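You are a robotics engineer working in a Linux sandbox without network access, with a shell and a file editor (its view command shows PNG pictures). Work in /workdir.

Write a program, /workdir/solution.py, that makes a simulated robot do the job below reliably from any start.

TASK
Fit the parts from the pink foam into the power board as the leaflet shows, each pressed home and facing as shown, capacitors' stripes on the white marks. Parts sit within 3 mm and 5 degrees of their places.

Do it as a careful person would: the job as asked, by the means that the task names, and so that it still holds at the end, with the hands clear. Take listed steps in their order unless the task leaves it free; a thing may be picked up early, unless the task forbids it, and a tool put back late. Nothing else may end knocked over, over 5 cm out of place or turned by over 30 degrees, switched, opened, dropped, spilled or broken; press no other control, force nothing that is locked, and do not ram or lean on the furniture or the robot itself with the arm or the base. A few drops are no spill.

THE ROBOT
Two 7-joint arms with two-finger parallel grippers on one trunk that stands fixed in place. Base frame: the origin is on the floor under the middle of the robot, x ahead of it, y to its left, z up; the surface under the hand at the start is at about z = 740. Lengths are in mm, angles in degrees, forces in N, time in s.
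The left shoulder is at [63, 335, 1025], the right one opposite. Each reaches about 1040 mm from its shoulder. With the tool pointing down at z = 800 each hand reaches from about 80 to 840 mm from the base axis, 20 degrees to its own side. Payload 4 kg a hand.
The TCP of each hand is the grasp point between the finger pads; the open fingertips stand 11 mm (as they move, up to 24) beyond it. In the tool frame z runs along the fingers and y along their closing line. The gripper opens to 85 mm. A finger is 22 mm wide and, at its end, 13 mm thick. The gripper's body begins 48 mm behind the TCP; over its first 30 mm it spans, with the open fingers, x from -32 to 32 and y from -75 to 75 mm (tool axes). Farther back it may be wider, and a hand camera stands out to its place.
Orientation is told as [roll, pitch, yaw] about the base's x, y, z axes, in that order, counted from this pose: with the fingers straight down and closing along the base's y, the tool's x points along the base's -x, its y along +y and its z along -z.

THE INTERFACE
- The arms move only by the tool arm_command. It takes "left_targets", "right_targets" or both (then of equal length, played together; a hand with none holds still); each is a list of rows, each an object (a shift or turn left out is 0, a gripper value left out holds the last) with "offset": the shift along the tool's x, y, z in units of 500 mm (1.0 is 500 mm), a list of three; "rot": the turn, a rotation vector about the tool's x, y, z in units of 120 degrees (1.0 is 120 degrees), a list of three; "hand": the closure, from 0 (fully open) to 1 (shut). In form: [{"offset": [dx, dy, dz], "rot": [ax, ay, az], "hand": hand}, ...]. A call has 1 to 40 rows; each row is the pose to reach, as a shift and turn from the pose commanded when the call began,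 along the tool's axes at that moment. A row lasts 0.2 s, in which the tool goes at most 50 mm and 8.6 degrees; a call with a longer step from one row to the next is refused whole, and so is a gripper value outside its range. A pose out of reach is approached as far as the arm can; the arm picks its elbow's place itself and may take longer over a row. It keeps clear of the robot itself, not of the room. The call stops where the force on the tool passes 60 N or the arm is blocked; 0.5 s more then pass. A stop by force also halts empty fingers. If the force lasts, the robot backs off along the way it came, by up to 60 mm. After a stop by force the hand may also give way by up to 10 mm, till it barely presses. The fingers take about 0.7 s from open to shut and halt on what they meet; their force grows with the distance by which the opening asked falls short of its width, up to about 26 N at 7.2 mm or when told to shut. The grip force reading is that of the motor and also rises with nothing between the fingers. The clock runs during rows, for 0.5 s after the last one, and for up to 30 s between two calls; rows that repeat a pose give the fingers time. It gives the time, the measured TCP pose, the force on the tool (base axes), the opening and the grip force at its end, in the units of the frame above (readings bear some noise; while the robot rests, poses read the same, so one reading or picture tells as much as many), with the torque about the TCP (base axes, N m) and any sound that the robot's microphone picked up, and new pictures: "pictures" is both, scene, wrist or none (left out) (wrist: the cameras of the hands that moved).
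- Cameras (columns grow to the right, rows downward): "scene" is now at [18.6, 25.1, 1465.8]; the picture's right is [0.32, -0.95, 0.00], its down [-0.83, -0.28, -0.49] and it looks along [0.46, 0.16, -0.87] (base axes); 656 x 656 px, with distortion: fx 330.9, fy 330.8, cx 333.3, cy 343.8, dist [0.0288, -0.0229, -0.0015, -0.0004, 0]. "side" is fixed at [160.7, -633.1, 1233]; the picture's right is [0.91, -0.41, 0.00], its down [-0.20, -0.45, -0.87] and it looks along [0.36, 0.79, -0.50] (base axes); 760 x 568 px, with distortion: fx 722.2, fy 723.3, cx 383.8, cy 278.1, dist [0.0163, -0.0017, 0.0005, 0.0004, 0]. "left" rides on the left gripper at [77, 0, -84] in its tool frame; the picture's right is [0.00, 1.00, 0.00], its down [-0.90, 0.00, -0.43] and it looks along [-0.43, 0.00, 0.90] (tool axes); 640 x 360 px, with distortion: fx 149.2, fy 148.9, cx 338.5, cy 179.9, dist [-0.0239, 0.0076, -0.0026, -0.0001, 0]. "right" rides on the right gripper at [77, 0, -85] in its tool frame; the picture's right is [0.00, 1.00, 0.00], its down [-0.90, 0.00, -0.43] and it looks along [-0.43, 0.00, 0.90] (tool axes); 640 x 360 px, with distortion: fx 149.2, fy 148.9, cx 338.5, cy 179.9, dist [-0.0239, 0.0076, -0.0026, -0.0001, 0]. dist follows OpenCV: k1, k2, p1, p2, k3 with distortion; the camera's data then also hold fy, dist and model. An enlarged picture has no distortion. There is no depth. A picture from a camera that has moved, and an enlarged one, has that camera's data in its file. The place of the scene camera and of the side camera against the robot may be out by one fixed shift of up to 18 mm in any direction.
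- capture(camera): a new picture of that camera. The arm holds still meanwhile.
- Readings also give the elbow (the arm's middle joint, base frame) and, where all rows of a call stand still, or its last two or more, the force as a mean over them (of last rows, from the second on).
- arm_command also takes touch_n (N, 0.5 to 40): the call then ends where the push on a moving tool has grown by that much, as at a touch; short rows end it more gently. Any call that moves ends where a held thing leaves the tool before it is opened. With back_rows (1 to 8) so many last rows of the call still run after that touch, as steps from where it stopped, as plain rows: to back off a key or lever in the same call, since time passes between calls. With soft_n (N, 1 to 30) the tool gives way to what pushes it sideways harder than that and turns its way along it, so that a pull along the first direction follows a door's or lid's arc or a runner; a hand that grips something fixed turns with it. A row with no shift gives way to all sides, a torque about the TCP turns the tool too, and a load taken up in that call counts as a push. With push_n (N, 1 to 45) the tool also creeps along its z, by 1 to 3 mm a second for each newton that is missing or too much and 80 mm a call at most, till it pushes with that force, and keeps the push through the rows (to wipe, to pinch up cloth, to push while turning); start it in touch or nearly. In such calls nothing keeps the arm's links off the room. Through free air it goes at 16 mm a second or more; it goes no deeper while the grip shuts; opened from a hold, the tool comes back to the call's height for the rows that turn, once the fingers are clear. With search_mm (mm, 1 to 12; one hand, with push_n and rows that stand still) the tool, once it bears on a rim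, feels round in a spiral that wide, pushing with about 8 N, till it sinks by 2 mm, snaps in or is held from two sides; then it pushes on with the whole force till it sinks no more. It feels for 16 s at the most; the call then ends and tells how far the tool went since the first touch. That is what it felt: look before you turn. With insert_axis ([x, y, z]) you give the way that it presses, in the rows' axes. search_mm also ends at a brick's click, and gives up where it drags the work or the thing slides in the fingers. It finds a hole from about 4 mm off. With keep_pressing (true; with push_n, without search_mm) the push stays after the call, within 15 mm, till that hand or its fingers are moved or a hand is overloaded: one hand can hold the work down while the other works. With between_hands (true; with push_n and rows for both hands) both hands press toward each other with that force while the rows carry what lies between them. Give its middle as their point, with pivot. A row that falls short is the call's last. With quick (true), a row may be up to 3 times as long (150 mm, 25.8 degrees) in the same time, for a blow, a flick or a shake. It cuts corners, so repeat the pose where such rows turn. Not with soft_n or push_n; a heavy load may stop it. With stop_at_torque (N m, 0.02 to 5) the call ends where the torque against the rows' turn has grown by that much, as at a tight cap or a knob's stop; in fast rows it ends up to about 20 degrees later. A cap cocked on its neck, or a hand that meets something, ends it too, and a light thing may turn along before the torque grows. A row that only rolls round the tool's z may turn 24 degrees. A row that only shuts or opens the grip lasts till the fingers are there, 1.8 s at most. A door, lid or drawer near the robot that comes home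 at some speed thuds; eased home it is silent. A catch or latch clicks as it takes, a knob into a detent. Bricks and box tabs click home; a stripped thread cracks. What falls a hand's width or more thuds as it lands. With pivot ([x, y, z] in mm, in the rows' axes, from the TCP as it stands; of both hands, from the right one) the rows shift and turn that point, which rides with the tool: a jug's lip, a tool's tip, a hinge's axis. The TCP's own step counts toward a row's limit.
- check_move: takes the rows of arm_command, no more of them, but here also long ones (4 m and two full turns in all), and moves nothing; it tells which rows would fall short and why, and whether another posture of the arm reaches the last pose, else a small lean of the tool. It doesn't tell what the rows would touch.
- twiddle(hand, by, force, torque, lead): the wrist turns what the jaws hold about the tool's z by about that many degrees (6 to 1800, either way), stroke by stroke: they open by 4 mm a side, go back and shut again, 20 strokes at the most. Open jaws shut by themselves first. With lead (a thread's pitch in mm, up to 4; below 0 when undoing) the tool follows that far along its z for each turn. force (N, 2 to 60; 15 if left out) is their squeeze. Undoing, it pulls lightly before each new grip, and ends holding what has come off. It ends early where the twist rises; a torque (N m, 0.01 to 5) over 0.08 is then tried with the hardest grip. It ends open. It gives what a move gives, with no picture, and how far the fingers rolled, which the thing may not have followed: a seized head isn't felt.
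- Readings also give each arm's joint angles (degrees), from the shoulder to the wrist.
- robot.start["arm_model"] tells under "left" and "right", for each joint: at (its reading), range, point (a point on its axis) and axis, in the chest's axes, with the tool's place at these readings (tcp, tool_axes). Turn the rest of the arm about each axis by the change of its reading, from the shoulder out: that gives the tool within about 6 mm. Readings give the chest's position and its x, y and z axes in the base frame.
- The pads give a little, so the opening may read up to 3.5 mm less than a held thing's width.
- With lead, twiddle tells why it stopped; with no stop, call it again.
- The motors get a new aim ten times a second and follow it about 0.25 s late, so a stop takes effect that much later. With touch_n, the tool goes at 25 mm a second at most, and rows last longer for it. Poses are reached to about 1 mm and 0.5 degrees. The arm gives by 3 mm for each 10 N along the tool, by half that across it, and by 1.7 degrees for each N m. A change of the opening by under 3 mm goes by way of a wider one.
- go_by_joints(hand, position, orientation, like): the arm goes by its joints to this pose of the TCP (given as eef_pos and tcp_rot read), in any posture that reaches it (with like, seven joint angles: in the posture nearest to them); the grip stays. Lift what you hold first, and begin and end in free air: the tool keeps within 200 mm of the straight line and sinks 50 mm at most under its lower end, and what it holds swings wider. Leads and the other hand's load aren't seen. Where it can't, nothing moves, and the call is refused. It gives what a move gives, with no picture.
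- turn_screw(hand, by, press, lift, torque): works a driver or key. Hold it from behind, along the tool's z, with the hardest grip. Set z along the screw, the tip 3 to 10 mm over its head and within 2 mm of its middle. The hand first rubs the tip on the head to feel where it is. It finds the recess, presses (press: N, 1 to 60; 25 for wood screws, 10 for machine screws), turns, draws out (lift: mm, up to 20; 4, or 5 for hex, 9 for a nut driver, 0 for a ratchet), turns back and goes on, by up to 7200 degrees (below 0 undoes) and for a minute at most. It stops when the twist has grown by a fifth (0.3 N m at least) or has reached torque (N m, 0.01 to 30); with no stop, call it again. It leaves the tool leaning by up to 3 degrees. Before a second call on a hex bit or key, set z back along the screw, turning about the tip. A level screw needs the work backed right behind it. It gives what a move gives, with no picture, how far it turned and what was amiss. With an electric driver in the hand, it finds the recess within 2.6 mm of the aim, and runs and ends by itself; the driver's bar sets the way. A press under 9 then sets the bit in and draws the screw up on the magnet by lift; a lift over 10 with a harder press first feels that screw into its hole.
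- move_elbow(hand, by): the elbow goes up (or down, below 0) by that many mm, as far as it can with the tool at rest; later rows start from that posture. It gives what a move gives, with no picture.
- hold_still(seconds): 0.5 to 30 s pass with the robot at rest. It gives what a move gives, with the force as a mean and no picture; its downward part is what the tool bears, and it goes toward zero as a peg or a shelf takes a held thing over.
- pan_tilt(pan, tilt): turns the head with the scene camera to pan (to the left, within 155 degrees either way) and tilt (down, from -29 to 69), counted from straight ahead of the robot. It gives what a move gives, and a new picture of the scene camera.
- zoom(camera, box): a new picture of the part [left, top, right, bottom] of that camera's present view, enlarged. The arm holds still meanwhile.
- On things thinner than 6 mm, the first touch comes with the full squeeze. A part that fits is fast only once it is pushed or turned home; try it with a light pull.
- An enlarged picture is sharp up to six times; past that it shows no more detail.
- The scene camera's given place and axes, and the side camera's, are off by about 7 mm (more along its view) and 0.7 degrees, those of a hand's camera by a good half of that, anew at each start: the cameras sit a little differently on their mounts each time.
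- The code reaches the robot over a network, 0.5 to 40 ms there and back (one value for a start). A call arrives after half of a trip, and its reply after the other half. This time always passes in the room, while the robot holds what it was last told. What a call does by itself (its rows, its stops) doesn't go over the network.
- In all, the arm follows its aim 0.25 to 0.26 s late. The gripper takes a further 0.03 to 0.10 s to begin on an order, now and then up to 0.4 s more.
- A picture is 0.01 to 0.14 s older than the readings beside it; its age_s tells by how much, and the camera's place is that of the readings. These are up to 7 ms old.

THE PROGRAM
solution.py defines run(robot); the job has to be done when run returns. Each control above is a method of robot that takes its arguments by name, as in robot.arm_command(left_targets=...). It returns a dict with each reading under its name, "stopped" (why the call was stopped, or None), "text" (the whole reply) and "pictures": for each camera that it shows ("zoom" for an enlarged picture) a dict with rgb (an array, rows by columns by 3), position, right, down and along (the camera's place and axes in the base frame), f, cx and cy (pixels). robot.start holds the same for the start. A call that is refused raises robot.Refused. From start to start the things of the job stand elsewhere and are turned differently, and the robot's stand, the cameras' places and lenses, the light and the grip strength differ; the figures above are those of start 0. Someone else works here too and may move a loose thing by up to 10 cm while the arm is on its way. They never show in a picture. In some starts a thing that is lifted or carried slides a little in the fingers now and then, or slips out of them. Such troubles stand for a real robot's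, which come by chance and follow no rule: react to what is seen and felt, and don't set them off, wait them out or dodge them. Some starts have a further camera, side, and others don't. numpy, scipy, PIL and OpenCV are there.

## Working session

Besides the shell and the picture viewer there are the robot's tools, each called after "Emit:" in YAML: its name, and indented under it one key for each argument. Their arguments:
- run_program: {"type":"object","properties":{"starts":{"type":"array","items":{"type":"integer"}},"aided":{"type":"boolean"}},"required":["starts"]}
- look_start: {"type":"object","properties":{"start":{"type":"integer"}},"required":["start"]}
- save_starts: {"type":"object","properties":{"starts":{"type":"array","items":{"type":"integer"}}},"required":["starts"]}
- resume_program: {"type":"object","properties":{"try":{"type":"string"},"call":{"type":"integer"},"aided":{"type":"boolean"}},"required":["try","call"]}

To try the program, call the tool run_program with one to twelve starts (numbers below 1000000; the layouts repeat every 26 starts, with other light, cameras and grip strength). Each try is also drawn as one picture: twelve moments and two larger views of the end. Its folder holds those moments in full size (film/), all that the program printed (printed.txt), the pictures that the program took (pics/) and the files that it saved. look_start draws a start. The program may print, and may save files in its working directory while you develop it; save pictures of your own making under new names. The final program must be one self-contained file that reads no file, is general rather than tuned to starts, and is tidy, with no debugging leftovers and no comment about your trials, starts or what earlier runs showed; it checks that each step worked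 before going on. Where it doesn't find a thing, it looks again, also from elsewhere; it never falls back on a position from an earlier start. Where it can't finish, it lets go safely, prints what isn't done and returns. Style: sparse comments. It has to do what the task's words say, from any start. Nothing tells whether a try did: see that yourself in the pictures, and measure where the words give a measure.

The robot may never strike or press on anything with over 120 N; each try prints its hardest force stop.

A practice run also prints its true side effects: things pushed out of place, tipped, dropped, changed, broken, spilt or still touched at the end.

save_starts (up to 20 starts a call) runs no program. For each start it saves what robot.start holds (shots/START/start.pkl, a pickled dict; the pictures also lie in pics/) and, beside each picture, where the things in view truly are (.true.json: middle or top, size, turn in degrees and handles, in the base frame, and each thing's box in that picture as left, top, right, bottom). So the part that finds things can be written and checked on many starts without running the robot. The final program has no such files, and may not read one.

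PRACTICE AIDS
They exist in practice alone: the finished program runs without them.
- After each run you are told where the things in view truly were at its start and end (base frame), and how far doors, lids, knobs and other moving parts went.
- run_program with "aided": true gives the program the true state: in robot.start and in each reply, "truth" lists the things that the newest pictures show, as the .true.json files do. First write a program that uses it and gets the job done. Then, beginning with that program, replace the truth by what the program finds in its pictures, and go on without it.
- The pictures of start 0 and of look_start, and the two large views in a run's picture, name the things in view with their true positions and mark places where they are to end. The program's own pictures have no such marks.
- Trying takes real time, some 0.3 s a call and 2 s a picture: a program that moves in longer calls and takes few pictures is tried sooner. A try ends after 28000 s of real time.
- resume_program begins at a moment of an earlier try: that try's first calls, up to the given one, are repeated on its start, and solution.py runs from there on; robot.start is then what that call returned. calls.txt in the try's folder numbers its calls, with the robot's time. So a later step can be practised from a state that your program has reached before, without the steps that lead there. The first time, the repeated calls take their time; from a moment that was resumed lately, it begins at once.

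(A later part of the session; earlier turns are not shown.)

```bash
cd /workdir; ls; ls src dev runs; wc -l src/*.py dev/*.py
```

```text
dev
mont.py
pics
runs
shots
solution.py
src
start0
tr.py
tr2.py
dev:
__pycache__
ba.py
base.py
data.py
exp_survey.py
kin0.py
load.py
off.py
spy.py
t1.py
t2.py
t3.py
t4.py
t5.py
t6.py
t_cal.py

runs:
006_start1
007_start1
008_start27
008_start53
009_start1
010_start27
011_start1
011_start9
012_start1
012_start10
012_start13
012_start15
012_start16
012_start19
012_start2
012_start20
012_start21
012_start22
012_start24
012_start9
013_start1
013_start10
013_start20

src:
a_geom.py
b_view.py
b_z_models.py
c_fit.py
d_arm.py
   94 src/a_geom.py
  164 src/b_view.py
  137 src/b_z_models.py
  271 src/c_fit.py
  173 src/d_arm.py
   58 dev/ba.py
   63 dev/base.py
   40 dev/data.py
   45 dev/exp_survey.py
   32 dev/kin0.py
    4 dev/load.py
   32 dev/off.py
   28 dev/spy.py
   18 dev/t1.py
   18 dev/t2.py
   17 dev/t3.py
    8 dev/t4.py
   16 dev/t5.py
   40 dev/t6.py
    9 dev/t_cal.py
 1267 total
```

```bash
cd /workdir; cat src/a_geom.py src/b_view.py
```

```text
"""Fits the parts of the power board in the leaflet's order.

Lying parts are picked from above by the right hand and handed to the left one, which takes them by
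their top, sets their pins in the holes and presses them home. All poses come from the hand cameras,
by fitting small solid models to the pictures. Lengths are in mm, angles in degrees.
"""
import itertools

import cv2
import numpy as np
from scipy import ndimage
from scipy.optimize import least_squares, linear_sum_assignment
from scipy.spatial import ConvexHull, cKDTree
from scipy.spatial.transform import Rotation

cv2.setNumThreads(1)

X, Y, Z = np.eye(3)
TOOL_DOWN = np.diag([-1.0, 1.0, -1.0])


class Trouble(Exception):
    """A step did not work."""


def unit(v):
    v = np.asarray(v, float)
    return v / np.maximum(np.linalg.norm(v, axis=-1, keepdims=True), 1e-9)


def turn(axis, degrees):
    x, y, z = axis
    k = np.array([[0, -z, y], [z, 0, -x], [-y, x, 0]])
    a = np.radians(degrees)
    return np.eye(3) + np.sin(a) * k + (1 - np.cos(a)) * k @ k


def rotvec(R):
    return Rotation.from_matrix(R).as_rotvec(degrees=True)


def from_rotvec(w):
    return Rotation.from_rotvec(w, degrees=True).as_matrix()


def angle(a, b):
    return np.degrees(np.arccos(np.clip(unit(a) @ unit(b), -1, 1)))


def heading(v):
    return np.degrees(np.arctan2(v[1], v[0]))


def wrap(degrees):
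    return (degrees + 180) % 360 - 180


def align(a, b):
    """The least rotation that takes direction a to b."""
    axis = np.cross(a, b)
    if np.linalg.norm(axis) < 1e-8:
        axis = np.cross(a, X if abs(unit(a)[0]) < 0.9 else Y)
    return turn(unit(axis), angle(a, b))


class Pose:
    def __init__(self, p=(0, 0, 0), R=np.eye(3)):
        self.p, self.R = np.array(p, float), np.array(R, float)

    def __matmul__(self, other):
        return Pose(self.p + self.R @ other.p, self.R @ other.R)

    def __call__(self, points):
        return np.asarray(points, float) @ self.R.T + self.p

    def inv(self):
        return Pose(-self.R.T @ self.p, self.R.T)

    def moved(self, d):
        return Pose(self.p + d, self.R)

    def along(self, d):
        return Pose(self.p + self.R @ np.asarray(d, float), self.R)

    def turned(self, R, about):
        return Pose(about + R @ (self.p - about), R @ self.R)

    def gap(self, other):
        return np.linalg.norm(self.p - other.p), np.linalg.norm(rotvec(self.R.T @ other.R))


def upright(p, yaw, pitch=0.0):
    """A tool pose that points down, pitched about its closing line."""
    return Pose(p, turn(Z, yaw) @ turn(Y, pitch) @ TOOL_DOWN)


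# ---------------------------------------------------------------- pictures

class Lens:
    """How a camera really sits on its mount, against what is told."""

    def __init__(self):
        self.fix, self.gain = Pose(), 1.0


class View:
    def __init__(self, picture, lens, hands=()):
        self.rgb, self.lens, self.hands = picture['rgb'], lens, hands
        axes = Rotation.from_matrix(np.array([picture['right'], picture['down'], picture['along']]).T)
        self.told = Pose(picture['position'], axes.as_matrix())
        self.f, self.centre = picture['f'], np.array([picture['cx'], picture['cy']])
        self.size = np.array(self.rgb.shape[1::-1])

    @property
    def pose(self):
        return self.told @ self.lens.fix

    @property
    def matrix(self):
        f, back = self.f * self.lens.gain, self.pose.inv()
        return np.array([[f, 0, self.centre[0]], [0, f, self.centre[1]], [0, 0, 1]]) @ np.c_[back.R, back.p]

    def project(self, points):
        M = self.matrix
        q = np.asarray(points, float) @ M[:, :3].T + M[:, 3]
        return q[..., :2] / np.maximum(q[..., 2:], 1e-3)

    def shows(self, points, margin=0):
        uv = self.project(points)
        return ((uv >= margin) & (uv <= self.size - 1 - margin)).all(-1)

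    def rays(self, uv):
        xy = (np.asarray(uv, float) - self.centre) / (self.f * self.lens.gain)
        return np.concatenate([xy, np.ones_like(xy[..., :1])], -1) @ self.pose.R.T

    def on_level(self, uv, z):
        rays, eye = self.rays(uv), self.pose.p
        return eye + rays * (z - eye[2]) / np.minimum(rays[..., 2:], -1e-3)

    def scale(self, point):
        """Pixels per mm at a point."""
        return self.f / max(self.pose.inv()(point)[2], 1)

    def flatten(self, image, grid, z):
        """An image of this view as it lies on a level, with 0 where nothing is seen."""
        to_grid = np.array([[grid.step, 0, grid.low[0]], [0, grid.step, grid.low[1]], [0, 0, z], [0, 0, 1]])
        H = self.matrix @ to_grid
        flat = cv2.warpPerspective(image, H, grid.shape[::-1], flags=cv2.INTER_LINEAR | cv2.WARP_INVERSE_MAP)
        flat[H[2, 0] * np.arange(grid.shape[1]) + H[2, 1] * np.arange(grid.shape[0])[:, None] + H[2, 2] <= 0] = 0
        return flat


class Grid:
    """Cells on the table: columns run along x, rows along y."""

    def __init__(self, centre, reach, step):
        self.low, self.step = np.asarray(centre[:2]) - reach, step
        self.shape = tuple(int(n) for n in (np.ones(2) * reach * 2 / step + 1)[::-1])

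    def points(self, z=0.0):
        rows, columns = np.indices(self.shape)
        return np.dstack([self.at(rows, columns), np.broadcast_to(z, self.shape)])

    def at(self, rows, columns):
        return self.low + self.step * np.stack([columns, rows], -1)

    def cells(self, points):
        index = np.rint((np.asarray(points)[..., :2] - self.low) / self.step).astype(int)
        return np.clip(index[..., 1], 0, self.shape[0] - 1), np.clip(index[..., 0], 0, self.shape[1] - 1)


def hue_mask(rgb, low, high, saturation, value=40):
    h, s, v = cv2.split(cv2.cvtColor(rgb, cv2.COLOR_RGB2HSV))
    return ((h.astype(int) * 2 - low) % 360 <= (high - low) % 360) & (s >= saturation) & (v >= value)


def pinkish(rgb):
    return hue_mask(rgb, 335, 14, 30, 110) & ~hue_mask(rgb, 335, 14, 150)


def orange(rgb):
    return hue_mask(rgb, 22, 44, 140, 70)


def printed_board(rgb):
    return orange(rgb) | (rgb.min(-1) > 0.7 * rgb.max(-1)) & (rgb[..., 0] > 110)


def find_dots(view, centre, ground):
    """Pixels of the small dark holes in a level face of the given colour."""
    grid = Grid(centre, 160, 0.4)
    red = view.flatten(view.rgb[..., 0].astype(np.float32), grid, centre[2])
    plain = view.flatten(ground(view.rgb).astype(np.float32), grid, centre[2])
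    blur = lambda image, mm: cv2.GaussianBlur(image, (0, 0), mm / grid.step)
    dark = 1 - blur(red, 0.8) / (blur(red, 2.5) + 1)
    ring = np.hypot(*np.mgrid[-10:11, -10:11]) * grid.step
    ring = ((ring > 2.8) & (ring < 4)).astype(np.float32)
    ringed = cv2.filter2D(plain, -1, ring / ring.sum()) > 0.6
    rows, columns = np.nonzero((dark == cv2.dilate(dark, np.ones((7, 7)))) & (dark > 0.2) & ringed)
    found = []
    for r, c in zip(rows, columns):
        patch = dark[r - 1:r + 2, c - 1:c + 2]
        if patch.shape != (3, 3):
            continue
        slope = np.array([patch[1, 2] - patch[1, 0], patch[2, 1] - patch[0, 1]]) / 2
        cross = (patch[2, 2] + patch[0, 0] - patch[0, 2] - patch[2, 0]) / 4
        bend = np.array([[patch[1] @ [1, -2, 1], cross], [cross, patch[:, 1] @ [1, -2, 1]]])
        if np.linalg.det(bend) > 0.19 * np.trace(bend) ** 2:
            found.append([*(grid.at(r, c) - np.linalg.solve(bend, slope) * grid.step), centre[2]])
    found = np.reshape(found, (-1, 3))
    return view.project(found[view.shows(found, 8)])


def best_shift(moving, fixed, reach, tolerance):
    """The shift that lays most of the moving points on fixed ones, and how many."""
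    shifts = (fixed[None] - moving[:, None]).reshape(-1, 2)
    shifts = shifts[np.linalg.norm(shifts, axis=1) < reach]
    if not len(shifts):
        return np.zeros(2), 0
    near = np.linalg.norm(shifts[None] - shifts[:, None], axis=2) / tolerance
    best = np.clip(1 - near ** 2, 0, 1).sum(1).argmax()
    return shifts[near[best] < 1].mean(0), int((near[best] < 1).sum())


def calibrate(views, centre, ground):
    """Finds the mount of a camera from the holes of one face, seen from all sides. Gives the face's height."""
    lens, dots = views[0].lens, [find_dots(view, centre, ground) for view in views]

    def spots(x):
        lens.fix, lens.gain = Pose(x[:3], from_rotvec(x[3:6])), 1 + x[6] / 100
        return [view.on_level(uv, centre[2] + x[7])[:, :2] for view, uv in zip(views, dots)]

    def misses(x, groups):
        points = np.vstack(spots(x))
        counts = np.bincount(groups)
        means = np.c_[np.bincount(groups, points[:, 0]), np.bincount(groups, points[:, 1])] / counts[:, None]
        return (points - means[groups])[counts[groups] > 1].ravel()

    x, usual = np.zeros(8), np.array([4, 4, 4, 0.5, 0.5, 0.5, 0.2, 15])
    for reach, tolerance in ((20, 2.4), (5, 1.5), (1, 0.8)):
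        known, groups = np.zeros((0, 2)), []
        for points in spots(x):
            for point in points + best_shift(points, known, reach, tolerance)[0]:
                gaps = np.linalg.norm(known - point, axis=1)
                if len(gaps) and gaps.min() < tolerance:
                    groups.append(gaps.argmin())
                else:
                    groups.append(len(known))
                    known = np.vstack([known, point])
        groups = np.array(groups, int)
        if len(groups) - len(known) < 30:
            spots(np.zeros(8))
            raise Trouble('too few holes were seen to calibrate a camera')
        x = least_squares(lambda x: np.r_[misses(x, groups), 0.15 * x / usual], x, loss='cauchy',
                          f_scale=tolerance / 4).x
    left = misses(x, groups)
    lens.report = (x, len(groups), len(known), np.median(np.abs(left)), left.std())
    return centre[2] + x[7]
```

```bash
cd /workdir; cat src/b_z_models.py src/c_fit.py
```

```text
# ---------------------------------------------------------------- models

PIN = 6.0

# Each paint: its colour in full light, its darkest shade, and how much it takes on the tints around it.
PAINTS = {
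    'white': ((235, 230, 220), 0.45, 0.07), 'beige': ((240, 222, 160), 0.4, 0.06),
    'yellow': ((235, 195, 35), 0.45, 0.05), 'red': ((205, 50, 42), 0.4, 0.06),
    'cyan': ((40, 150, 190), 0.45, 0.05), 'blue': ((40, 65, 175), 0.4, 0.06),
    'green': ((45, 140, 70), 0.28, 0.07), 'black': ((52, 50, 48), 0.25, 0.05),
    'copper': ((175, 70, 18), 0.25, 0.08), 'brown': ((88, 54, 43), 0.4, 0.05),
    'metal': ((215, 210, 205), 0.35, 0.05),
}


class Solid:
    """A convex body of one paint."""

    def __init__(self, corners, paint=None, planes=None):
        self.corners, self.paint = np.asarray(corners, float), paint
        self.planes = np.unique(ConvexHull(corners).equations.round(5), axis=0) if planes is None else planes

    def placed(self, pose):
        normals = self.planes[:, :3] @ pose.R.T
        return Solid(pose(self.corners), self.paint, np.c_[normals, self.planes[:, 3] - normals @ pose.p])

    def distance(self, points):
        """At most the distance of the points from the body; below 0 inside."""
        return (points @ self.planes[:, :3].T + self.planes[:, 3]).max(-1)


def block(xs, ys, zs, paint=None, bevel=0.0):
    spans = np.array([(-s / 2, s / 2) if np.isscalar(s) else s for s in (xs, ys, zs)], float)
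    signs = np.array(list(itertools.product((-1, 1), repeat=3)))
    halves = np.abs(spans[:, 1] - spans[:, 0]) / 2 - bevel * (1 - np.eye(3))
    return Solid(spans.mean(1) + (signs[:, None] * halves).reshape(-1, 3), paint)


def lathe(profile, paint, pose=Pose(), angles=np.arange(0, 360, 15)):
    a = np.radians(angles)
    return Solid(pose(np.vstack([np.c_[r * np.cos(a), r * np.sin(a), 0 * a + z] for r, z in profile])), paint)


def plain_box(width, depth, height, paint, bevel):
    return [block(width, depth, (0, height), paint, bevel)]


def printed_box(width, depth, height, paint, ink):
    lines = [block(width * share, (y - depth / 20, y + depth / 20), (height - 0.5, height + 0.1), ink)
             for share, y in ((0.7, -0.22 * depth), (0.42, 0), (0.7, 0.22 * depth))]
    return plain_box(width, depth, height, paint, 0.9) + lines


def socket(width, paint):
    walls = [block(width, (s * 4.2, s * 5), (2, 13), paint) for s in (-1, 1)]
    ends = [block((s * (width / 2 - 0.8), s * width / 2), 10, (2, 13), paint) for s in (-1, 1)]
    return [block(width, 10, (0, 2), paint)] + walls + ends


def can(width, height, paint):
    r = width / 2
    stripe = [(r + 0.1, 0.12 * height), (r + 0.1, height - 0.8), (r - 0.7, height + 0.1), (0.78 * r, height + 0.1)]
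    return [lathe([(r - 0.6, 0), (r, 0.8), (r, height - 0.9), (r - 0.8, height)], paint),
            lathe([(0.76 * r, height - 1), (0.76 * r, height + 0.15)], 'metal'),
            lathe(stripe, 'white', angles=np.linspace(151, 209, 5))]


def choke():
    coil = lathe([(7.5, -10), (7.5, 10)], 'copper', Pose((0, 0, 13), turn(Y, 90)), np.arange(0, 360, 20))
    ends = [block((s * 10, s * 13), 18, (3, 24), 'black') for s in (-1, 1)]
    return [block(26, 18, (0, 3.5), 'black'), block(26, 9, (22, 25), 'black'),
            block(1.4, 17, (3, 22), 'black'), coil] + ends


def transformer(width, depth, height, paint):
    return [block(0.76 * width, depth, (0, 3.6), 'black'),
            block(0.68 * width, 0.95 * depth, (2, height), paint, 2),
            block(width - 0.4, 0.5 * depth, (0, 0.9 * height), 'black', 0.7),
            block(width, 0.26 * depth, (0.1 * height, 0.9 * height + 0.3), paint),
            block(0.46 * width, (-0.4 * depth, -0.2 * depth), (height - 1, height + 0.15), 'white')]


def heat_sink():
    fins = [block((x - 0.6, x + 0.6), (1, 10), (0, 33), 'metal') for x in np.linspace(-19.4, 19.4, 7)]
    screw = lathe([(2.5, 6), (2.5, 7.5)], 'metal', Pose((0, 0, 16), turn(X, 90)), np.arange(0, 360, 45))
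    return [block(40, 3, (0, 33), 'metal'), block(15, (-6, -1.5), (1, 21), 'black'), screw] + fins


class Kind:
    """A sort of part. Its frame is that of the board, with the origin under its body when it is home."""

    def __init__(self, name, body, pins, faces=False, rolls=False):
        self.name, self.body, self.faces, self.rolls = name, body, faces, rolls
        self.pins = np.array([(-pins / 2, 0), (pins / 2, 0)] if np.isscalar(pins) else pins, float)
        legs = [lathe([(0.15, -PIN), (0.65, 1.3 - PIN), (0.65, 0.5)], 'metal', Pose((*pin, 0)), np.arange(0, 360, 60))
                for pin in self.pins]
        self.solids = body + legs
        corners = np.vstack([solid.corners for solid in body])
        self.low, self.high = corners.min(0), corners.max(0)
        self.height = round(self.high[2])
        self.bulk = Solid(corners)
        self.hull = Solid(np.vstack([solid.corners for solid in self.solids]))
        self.middle = (self.low + self.high) / 2
        self.radius = np.linalg.norm(self.hull.corners - self.middle, axis=1).max()
        self.paints = list(dict.fromkeys(solid.paint for solid in self.solids))
        self.stencils = None


KINDS = {
    'AC': Kind('mains connector', socket(14, 'white'), 8),
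    'DC': Kind('output connector', socket(22, 'beige'), 16),
    'C4': Kind('film capacitor', printed_box(24, 9, 17, 'red', 'white'), 20),
    'CX': Kind('mains capacitor', printed_box(22, 11, 18, 'yellow', 'black'), 15),
    'BD': Kind('rectifier', printed_box(26, 6, 20, 'black', 'white'), 18),
    'RY': Kind('relay', printed_box(20, 15, 20, 'cyan', 'white'), 12),
    'C2': Kind('green capacitor', can(16, 25, 'green'), 7.5, faces=True, rolls=True),
    'C3': Kind('blue capacitor', can(13, 21, 'blue'), 5, faces=True, rolls=True),
    'LF': Kind('line choke', choke(), 18),
    'T1': Kind('main transformer', transformer(44, 48, 32, 'yellow'), [(-12, -20), (12, -20), (0, 20)], faces=True),
    'T2': Kind('standby transformer', transformer(23, 22, 20, 'green'), 13, faces=True),
    'HS': Kind('heat sink', heat_sink(), 30, faces=True),
    'C1': Kind('bulk capacitor', can(30, 40, 'brown'), 10, faces=True, rolls=True),
}

# The places on the board, in the order of the leaflet's steps.
STEPS = [
    [('AC', -103, -62), ('DC', 104, 20)],
    [('C4', -50, -20), ('CX', -64, -62), ('CX', -98, 20)],
    [('BD', -50, 62), ('RY', -18, -62)],
    [('C3', 68, -62), ('C3', 102, -62), ('C2', 66, -20), ('C2', 102, -20), ('C2', 66, 20)],
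    [('LF', -98, -20), ('LF', -98, 62)],
    [('T2', 28, -62), ('T1', 12, 0)],
    [('HS', 5, 62), ('HS', 75, 62)],
    [('C1', -48, 20)],
]


# ---------------------------------------------------------------- fitting models to pictures

RANDOM = np.random.default_rng(0)
BOUNCES = np.log([(1, 1, 1), (1, 1, 1), (0.88, 1.02, 1.1), (1.28, 0.86, 0.87), (1.2, 1.0, 0.7)])


def colour_bins(rgb):
    coarse = (np.sqrt(np.clip(rgb, 0, 255) + 20.0) * 2.9 - 12.9).astype(np.int32)
    return (coarse[..., 0] * 36 + coarse[..., 1]) * 36 + coarse[..., 2]


def density(rgb):
    counts = np.bincount(colour_bins(rgb).ravel(), minlength=36 ** 3).astype(np.float32)
    return ndimage.gaussian_filter(counts.reshape(36, 36, 36), 0.55, truncate=2).ravel() / max(counts.sum(), 1)


def paint_density(colour, darkest, tint, n=60000):
    shade = np.exp(RANDOM.uniform(np.log(darkest), np.log(1.35), (n, 1)))
    bounce = BOUNCES[RANDOM.integers(0, len(BOUNCES), n)] * RANDOM.random((n, 1))
    tints = np.exp((RANDOM.normal(0, tint, (n, 3)) + bounce) * np.clip(1.6 - shade, 0.5, 1.2))
    sheen = RANDOM.exponential(0.04 * max(colour), (n, 1)) * shade ** 2
    return density(shade * tints * colour + sheen + RANDOM.normal(0, 3, (n, 3)))


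DENSITY = {name: paint_density(*paint) for name, paint in PAINTS.items()}


def surroundings(pixels):
    """The density of colours that are no part: those given, also in shadow, and a little of any."""
    pixels = pixels[::max(len(pixels) // 4000, 1)]
    return density(np.vstack([pixels, pixels, pixels * 0.8, pixels * 0.6])) + 3e-5


def likeness(bins, paints, background):
    """From -1 to 1: how much more the pixels look like one of the paints than like the background."""
    own, other = np.max([DENSITY[paint] for paint in paints], 0)[bins], background[bins]
    return (own - other) / (own + other)


def blur(image, pixels):
    return cv2.GaussianBlur(image, (0, 0), max(pixels, 0.3))


class Window:
    """A small square picture from the eye, centred on a target, with step mm to a pixel there."""

    def __init__(self, eye, target, reach, step):
        along = unit(target - eye)
        right = unit(np.cross(along, (0.3, 0.2, 1) if abs(along[2]) < 0.8 else (1, 0.3, 0.2)))
        self.eye, self.step, self.half = eye, step, int(reach / step)
        self.size, self.range = 2 * self.half + 1, np.linalg.norm(target - eye)
        f = self.range / step
        K = np.array([[f, 0, self.half], [0, f, self.half], [0, 0, 1]]) @ [right, np.cross(along, right), along]
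        self.matrix, self.to_ray = np.c_[K, -K @ eye], np.linalg.inv(K)

    def draw(self, solids):
        """For each pixel the inverse depth, the index of the solid in front (else -1) and its normal."""
        n = self.size
        near, owner, normal = np.zeros((n, n), np.float32), np.full((n, n), -1), np.zeros((n, n, 3), np.float32)
        for index, solid in enumerate(solids):
            q = solid.corners @ self.matrix[:, :3].T + self.matrix[:, 3]
            low, high = np.zeros(2, int), np.full(2, n)
            if q[:, 2].min() > 1:
                uv = q[:, :2] / q[:, 2:]
                low, high = np.clip(uv.min(0), 0, n).astype(int), np.clip(uv.max(0) + 1, 0, n).astype(int)
            above = solid.planes[:, :3] @ self.eye + solid.planes[:, 3] + 1e-7
            front = above > 0
            if (low >= high).any() or not front.any():
                continue
            a, b, c = (-(solid.planes[:, :3] @ self.to_ray).T / above).astype(np.float32)[..., None, None]
            u, v = (np.arange(low[k], high[k], dtype=np.float32) for k in (0, 1))
            s = a * u + (b * v[:, None] + c)
            enter, cut = s[front], np.s_[low[1]:high[1], low[0]:high[0]]
            first = enter.min(0)
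            hit = (first > s[~front].max(0)) & (first > near[cut])
            near[cut][hit], owner[cut][hit] = first[hit], index
            normal[cut][hit] = solid.planes[front, :3][enter[:, hit].argmin(0)]
        return near, owner, normal


def stencil(kind, eye, band, count, covers=(), step=None):
    """Probes of a part seen from the eye (in its frame): place, channel, and weight above or below 0.

    Channel 0 tells edges, 1 any paint of the part, and the others one paint each.
    """
    window = Window(eye, kind.middle, 1.08 * kind.radius + 2.5 * band, step or max(band / 2.5, kind.radius / 45))
    near, owner, normal = window.draw(kind.solids)
    paint = np.array([kind.paints.index(solid.paint) for solid in kind.solids] + [-1])[owner]
    edges = np.zeros(near.shape, np.float32)
    for a, b in ((np.s_[1:], np.s_[:-1]), (np.s_[:, 1:], np.s_[:, :-1])):
        jump = np.abs(near[a] - near[b]) * window.range ** 2 > 1.5 + 3 * window.step
        edge = (paint[a] != paint[b]) | jump | (paint[a] >= 0) & ((normal[a] * normal[b]).sum(-1) < 0.8)
        edges[a] += edge
        edges[b] += edge
    wide = band / window.step
    inside = (owner >= 0).astype(np.float32)
    layers = [blur(np.minimum(edges, 1), 0.4 * wide), inside]
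    layers += [(paint == k).astype(np.float32) for k in range(len(kind.paints))]
    weights = np.array([layer - share * blur(layer, wide) for layer, share in zip(layers, [1] + [0.9] * 9)])
    weights[0] *= EDGE_SHARE * np.abs(weights[1:]).sum() / np.abs(weights[0]).sum()
    spread = (blur(near, wide) + 1e-9 / window.range) / (blur(inside, wide) + 1e-9)
    near = np.where(owner >= 0, near, spread)
    total = np.abs(weights).sum()
    if covers:
        hidden = (window.draw(covers)[0] > near).astype(np.uint8)
        weights *= cv2.dilate(hidden, np.ones((2 * int(wide / 2) + 3,) * 2)) == 0
    sums = np.cumsum(np.abs(weights), dtype=float)
    picks = np.searchsorted(sums, (np.arange(count) + RANDOM.random(count)) * sums[-1] / count)
    channel, v, u = np.unravel_index(np.minimum(picks, len(sums) - 1), weights.shape)
    points = eye + np.c_[u, v, np.ones(count)] @ window.to_ray.T / near[v, u, None]
    weight = np.sign(weights[channel, v, u]) * sums[-1] / total / count
    return np.c_[points, np.ones(count)].T.astype(np.float32), channel.astype(np.float32), weight.astype(np.float32)


EDGE_SHARE = 0.5


class Sight:
    """What one view shows around a point, in the channels of a kind's stencils."""

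    def __init__(self, view, kind, centre, slack=6, others=()):
        self.view, self.kind = view, kind
        scale = view.scale(centre)
        reach = 1.25 * kind.radius + slack + 6
        self.window = window = Window(view.pose.p, centre, reach, max(0.9 / scale, reach / 85))
        H, size = view.matrix[:, :3] @ window.to_ray, (window.size,) * 2
        warp = lambda image, **border: cv2.warpPerspective(
            image, H, size, flags=cv2.INTER_LINEAR | cv2.WARP_INVERSE_MAP, **border)
        self.rgb = warp(blur(view.rgb, 0.4 * window.step * scale), borderMode=cv2.BORDER_REPLICATE)
        seen = warp(np.ones(view.rgb.shape[:2], np.float32)) > 0.99
        self.covers = [solid for hand in view.hands for solid in hand] + list(others)
        far = np.hypot(*(np.indices(size) - window.half)) * window.step > kind.radius + slack / 2
        bins, background = colour_bins(self.rgb), surroundings(self.rgb[far & seen])
        log = blur(np.log(self.rgb + np.float32(25)), 0.7)
        slope = np.sqrt((cv2.Sobel(log, -1, 1, 0) ** 2 + cv2.Sobel(log, -1, 0, 1) ** 2).mean(-1))
        maps = [2 * slope / (slope + 0.25) - 1, likeness(bins, kind.paints, background)]
        maps += [likeness(bins, [paint], background) for paint in kind.paints]
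        seen[[0, -1]] = seen[:, [0, -1]] = False
        self.maps, self.seen = np.array(maps, np.float32), seen

    def soften(self, mm):
        self.stack = np.vstack([blur(layer, mm / self.window.step) * self.seen for layer in self.maps])

    def score(self, frames, points, channel, weight):
        """How well the probes agree with the picture, for each of the 4 x 4 frames."""
        q = (self.window.matrix @ frames).astype(np.float32) @ points
        v = np.clip(q[:, 1] / q[:, 2], 0, self.window.size - 1) + channel * self.window.size
        return (cv2.remap(self.stack, q[:, 0] / q[:, 2], v, cv2.INTER_LINEAR) * weight).sum(-1)


def frames_of(kind, turns, middles):
    frames = np.tile(np.eye(4), (len(middles), 1, 1))
    frames[:, :3, :3], frames[:, :3, 3] = turns, middles - turns @ kind.middle
    return frames


def sphere(n):
    z, a = 1 - (2 * np.arange(n) + 1) / n, np.arange(n) * np.pi * (3 - 5 ** 0.5)
    return np.c_[np.sqrt(1 - z * z) * np.cos(a), np.sqrt(1 - z * z) * np.sin(a), z]


DIRECTIONS = sphere(200)


def rough_score(kind, sights, turns, middles):
    band = 1 + kind.radius / 16
    if kind.stencils is None:
        made = [stencil(kind, kind.middle + 280 * d, band, 160, step=kind.radius / 26) for d in DIRECTIONS]
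        kind.stencils = [np.array(part) for part in zip(*made)]
    frames, total = frames_of(kind, turns, middles), 0
    for sight in sights:
        pick = (((sight.window.eye - middles)[:, None] @ turns)[:, 0] @ DIRECTIONS.T).argmax(1)
        total += sight.score(frames, *(part[pick] for part in kind.stencils))
    return total / len(sights)


def search(kind, sights, spot, floor, slack=4, n=2400):
    """The best pose of a part near a spot, with no other guess. floor gives the height that bears it."""
    for sight in sights:
        sight.soften(0.6 + kind.radius / 50)
    rests = Rotation.from_rotvec([[0, 0, 0], [180, 0, 0], [0, 90, 0], [0, -90, 0]] + 2 * [[90, 0, 0], [-90, 0, 0]],
                                 degrees=True)[RANDOM.integers(0, 8, n)]
    spin = lambda: Rotation.from_rotvec(RANDOM.uniform(0, 2 * np.pi, (n, 1)) * Z)
    turns = (spin() * (rests * spin() if kind.rolls else rests)).as_matrix()
    odd = np.arange(n) % 3 == 0
    turns[odd] = Rotation.from_quat(RANDOM.normal(size=(odd.sum(), 4))).as_matrix()
    middles = spot + RANDOM.normal(0, slack, (n, 3))
    drop = -(turns[:, 2] @ (kind.hull.corners - kind.middle).T).min(1)
    levels = floor(middles + RANDOM.normal(0, 8, (n, 3)))
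    sunk = (turns[:, 2, 2] > 0.9) * RANDOM.choice([0, PIN], n)
    middles[:, 2] = levels + drop - sunk + odd * RANDOM.uniform(0, 4, n)
    scores = rough_score(kind, sights, turns, middles)
    for keep, brood, size in ((90, 10, 1.0), (50, 14, 0.75), (24, 22, 0.55), (12, 30, 0.4), (5, 50, 0.25)):
        order, kept = np.argsort(-scores)[:600], []
        while len(order) and len(kept) < keep:
            kept.append(order[0])
            alike = np.einsum('nij,ij->n', turns[order], turns[order[0]]) > 1 + 2 * np.cos(np.radians(18))
            order = order[~alike | (np.linalg.norm(middles[order] - middles[order[0]], axis=1) > 4)]
        parents = np.repeat(kept, brood)
        twist = Rotation.from_rotvec(RANDOM.normal(0, size, (len(parents), 3)) * [7, 7, 10], degrees=True)
        new = twist.as_matrix() @ turns[parents], middles[parents] + RANDOM.normal(0, 1.8 * size, (len(parents), 3))
        scores = np.r_[scores[kept], rough_score(kind, sights, *new)]
        turns, middles = np.vstack([turns[kept], new[0]]), np.vstack([middles[kept], new[1]])
    frame = frames_of(kind, turns, middles)[scores.argmax()]
    return Pose(frame[:3, 3], frame[:3, :3]), scores.max()


SPREAD = (2, 2, 2, 6, 6, 8)


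def refine(kind, sights, pose, spread=SPREAD, axes=np.eye(3), bands=(2.0, 1.2, 0.8), pull=0.002):
    """Improves a pose by the cross-entropy method. spread is its doubt along and about the axes."""
    spread, start = np.array(spread, float), pose(kind.middle)
    mean, cover = np.zeros(6), np.eye(6)

    def frames(x):
        twist = Rotation.from_rotvec((x[:, 3:] * spread[3:]) @ axes.T, degrees=True).as_matrix()
        return frames_of(kind, twist @ pose.R, start + (x[:, :3] * spread[:3]) @ axes.T)

    def pose_at(x):
        frame = frames(x[None])[0]
        return Pose(frame[:3, 3], frame[:3, :3])

    for band in bands:
        back, probes = pose_at(mean).inv(), []
        for sight in sights:
            wide = max(band, 1.6 * sight.window.step)
            sight.soften(0.3 * wide)
            covers = [solid.placed(back) for solid in sight.covers]
            probes.append(stencil(kind, back(sight.window.eye), wide, 1800 // (len(sights) + 1) + 200, covers))
        shown = sum(np.abs(weight).sum() for _, _, weight in probes) + 1e-6
        agree = lambda f: sum(sight.score(f, *probe) for sight, probe in zip(sights, probes)) / shown
        for _ in range(5):
            x = RANDOM.normal(size=(40, 6)) @ np.linalg.cholesky(cover).T
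            x = mean + np.vstack([x, -x])
            best = x[np.argsort(pull * (x ** 2).sum(1) - agree(frames(x)))[:14]]
            cover = 0.45 * cover + 0.55 * (best - mean).T @ (best - mean) / len(best) + 1e-5 * np.eye(6)
            mean = best.mean(0)
        cover = 1.5 * cover
    return pose_at(mean), float(agree(frames(mean[None]))[0])


def lookalikes(kind, pose, turns_over):
    """Poses in which the part fills nearly the same room."""
    spins = [turn(Z, a) for a in (range(0, 360, 45) if kind.rolls else (0, 180) if kind.faces else (0,))]
    if turns_over:
        size, swaps = kind.high - kind.low, []
        for R in Rotation.create_group('O').as_matrix():
            if np.abs(np.abs(R) @ size - size).max() < 0.25 * size.max() and \
                    not any(np.allclose(R, other @ turn(Z, 180)) or kind.rolls and np.allclose(R @ Z, other @ Z)
                            for other in swaps):
                swaps.append(R)
        spins = [swap @ spin for swap in swaps for spin in spins]
    return [pose @ Pose(kind.middle - R @ kind.middle, R) for R in spins]


def settle(kind, sights, pose, turns_over=True, **doubt):
    """The best of a pose and its lookalikes, its score, and by how much it beats the next one."""
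    tries = [refine(kind, sights, other, bands=(2.0, 1.4), **doubt) for other in lookalikes(kind, pose, turns_over)]
    tries.sort(key=lambda result: -result[1])
    best = tries[0][0]
    rivals = [score for other, score in tries if differ(kind, best, other) > 50]
    return (*refine(kind, sights, best, **dict(doubt, spread=0.4 * np.array(doubt.get('spread', SPREAD))), bands=(1.1, 0.8)),
            tries[0][1] - max(rivals, default=0))


def differ(kind, a, b):
    """The angle between two poses of a part, but for a half turn that changes nothing."""
    return min(a.gap(b)[1], 180 if kind.faces else a.gap(b @ Pose(R=turn(Z, 180)))[1])
```

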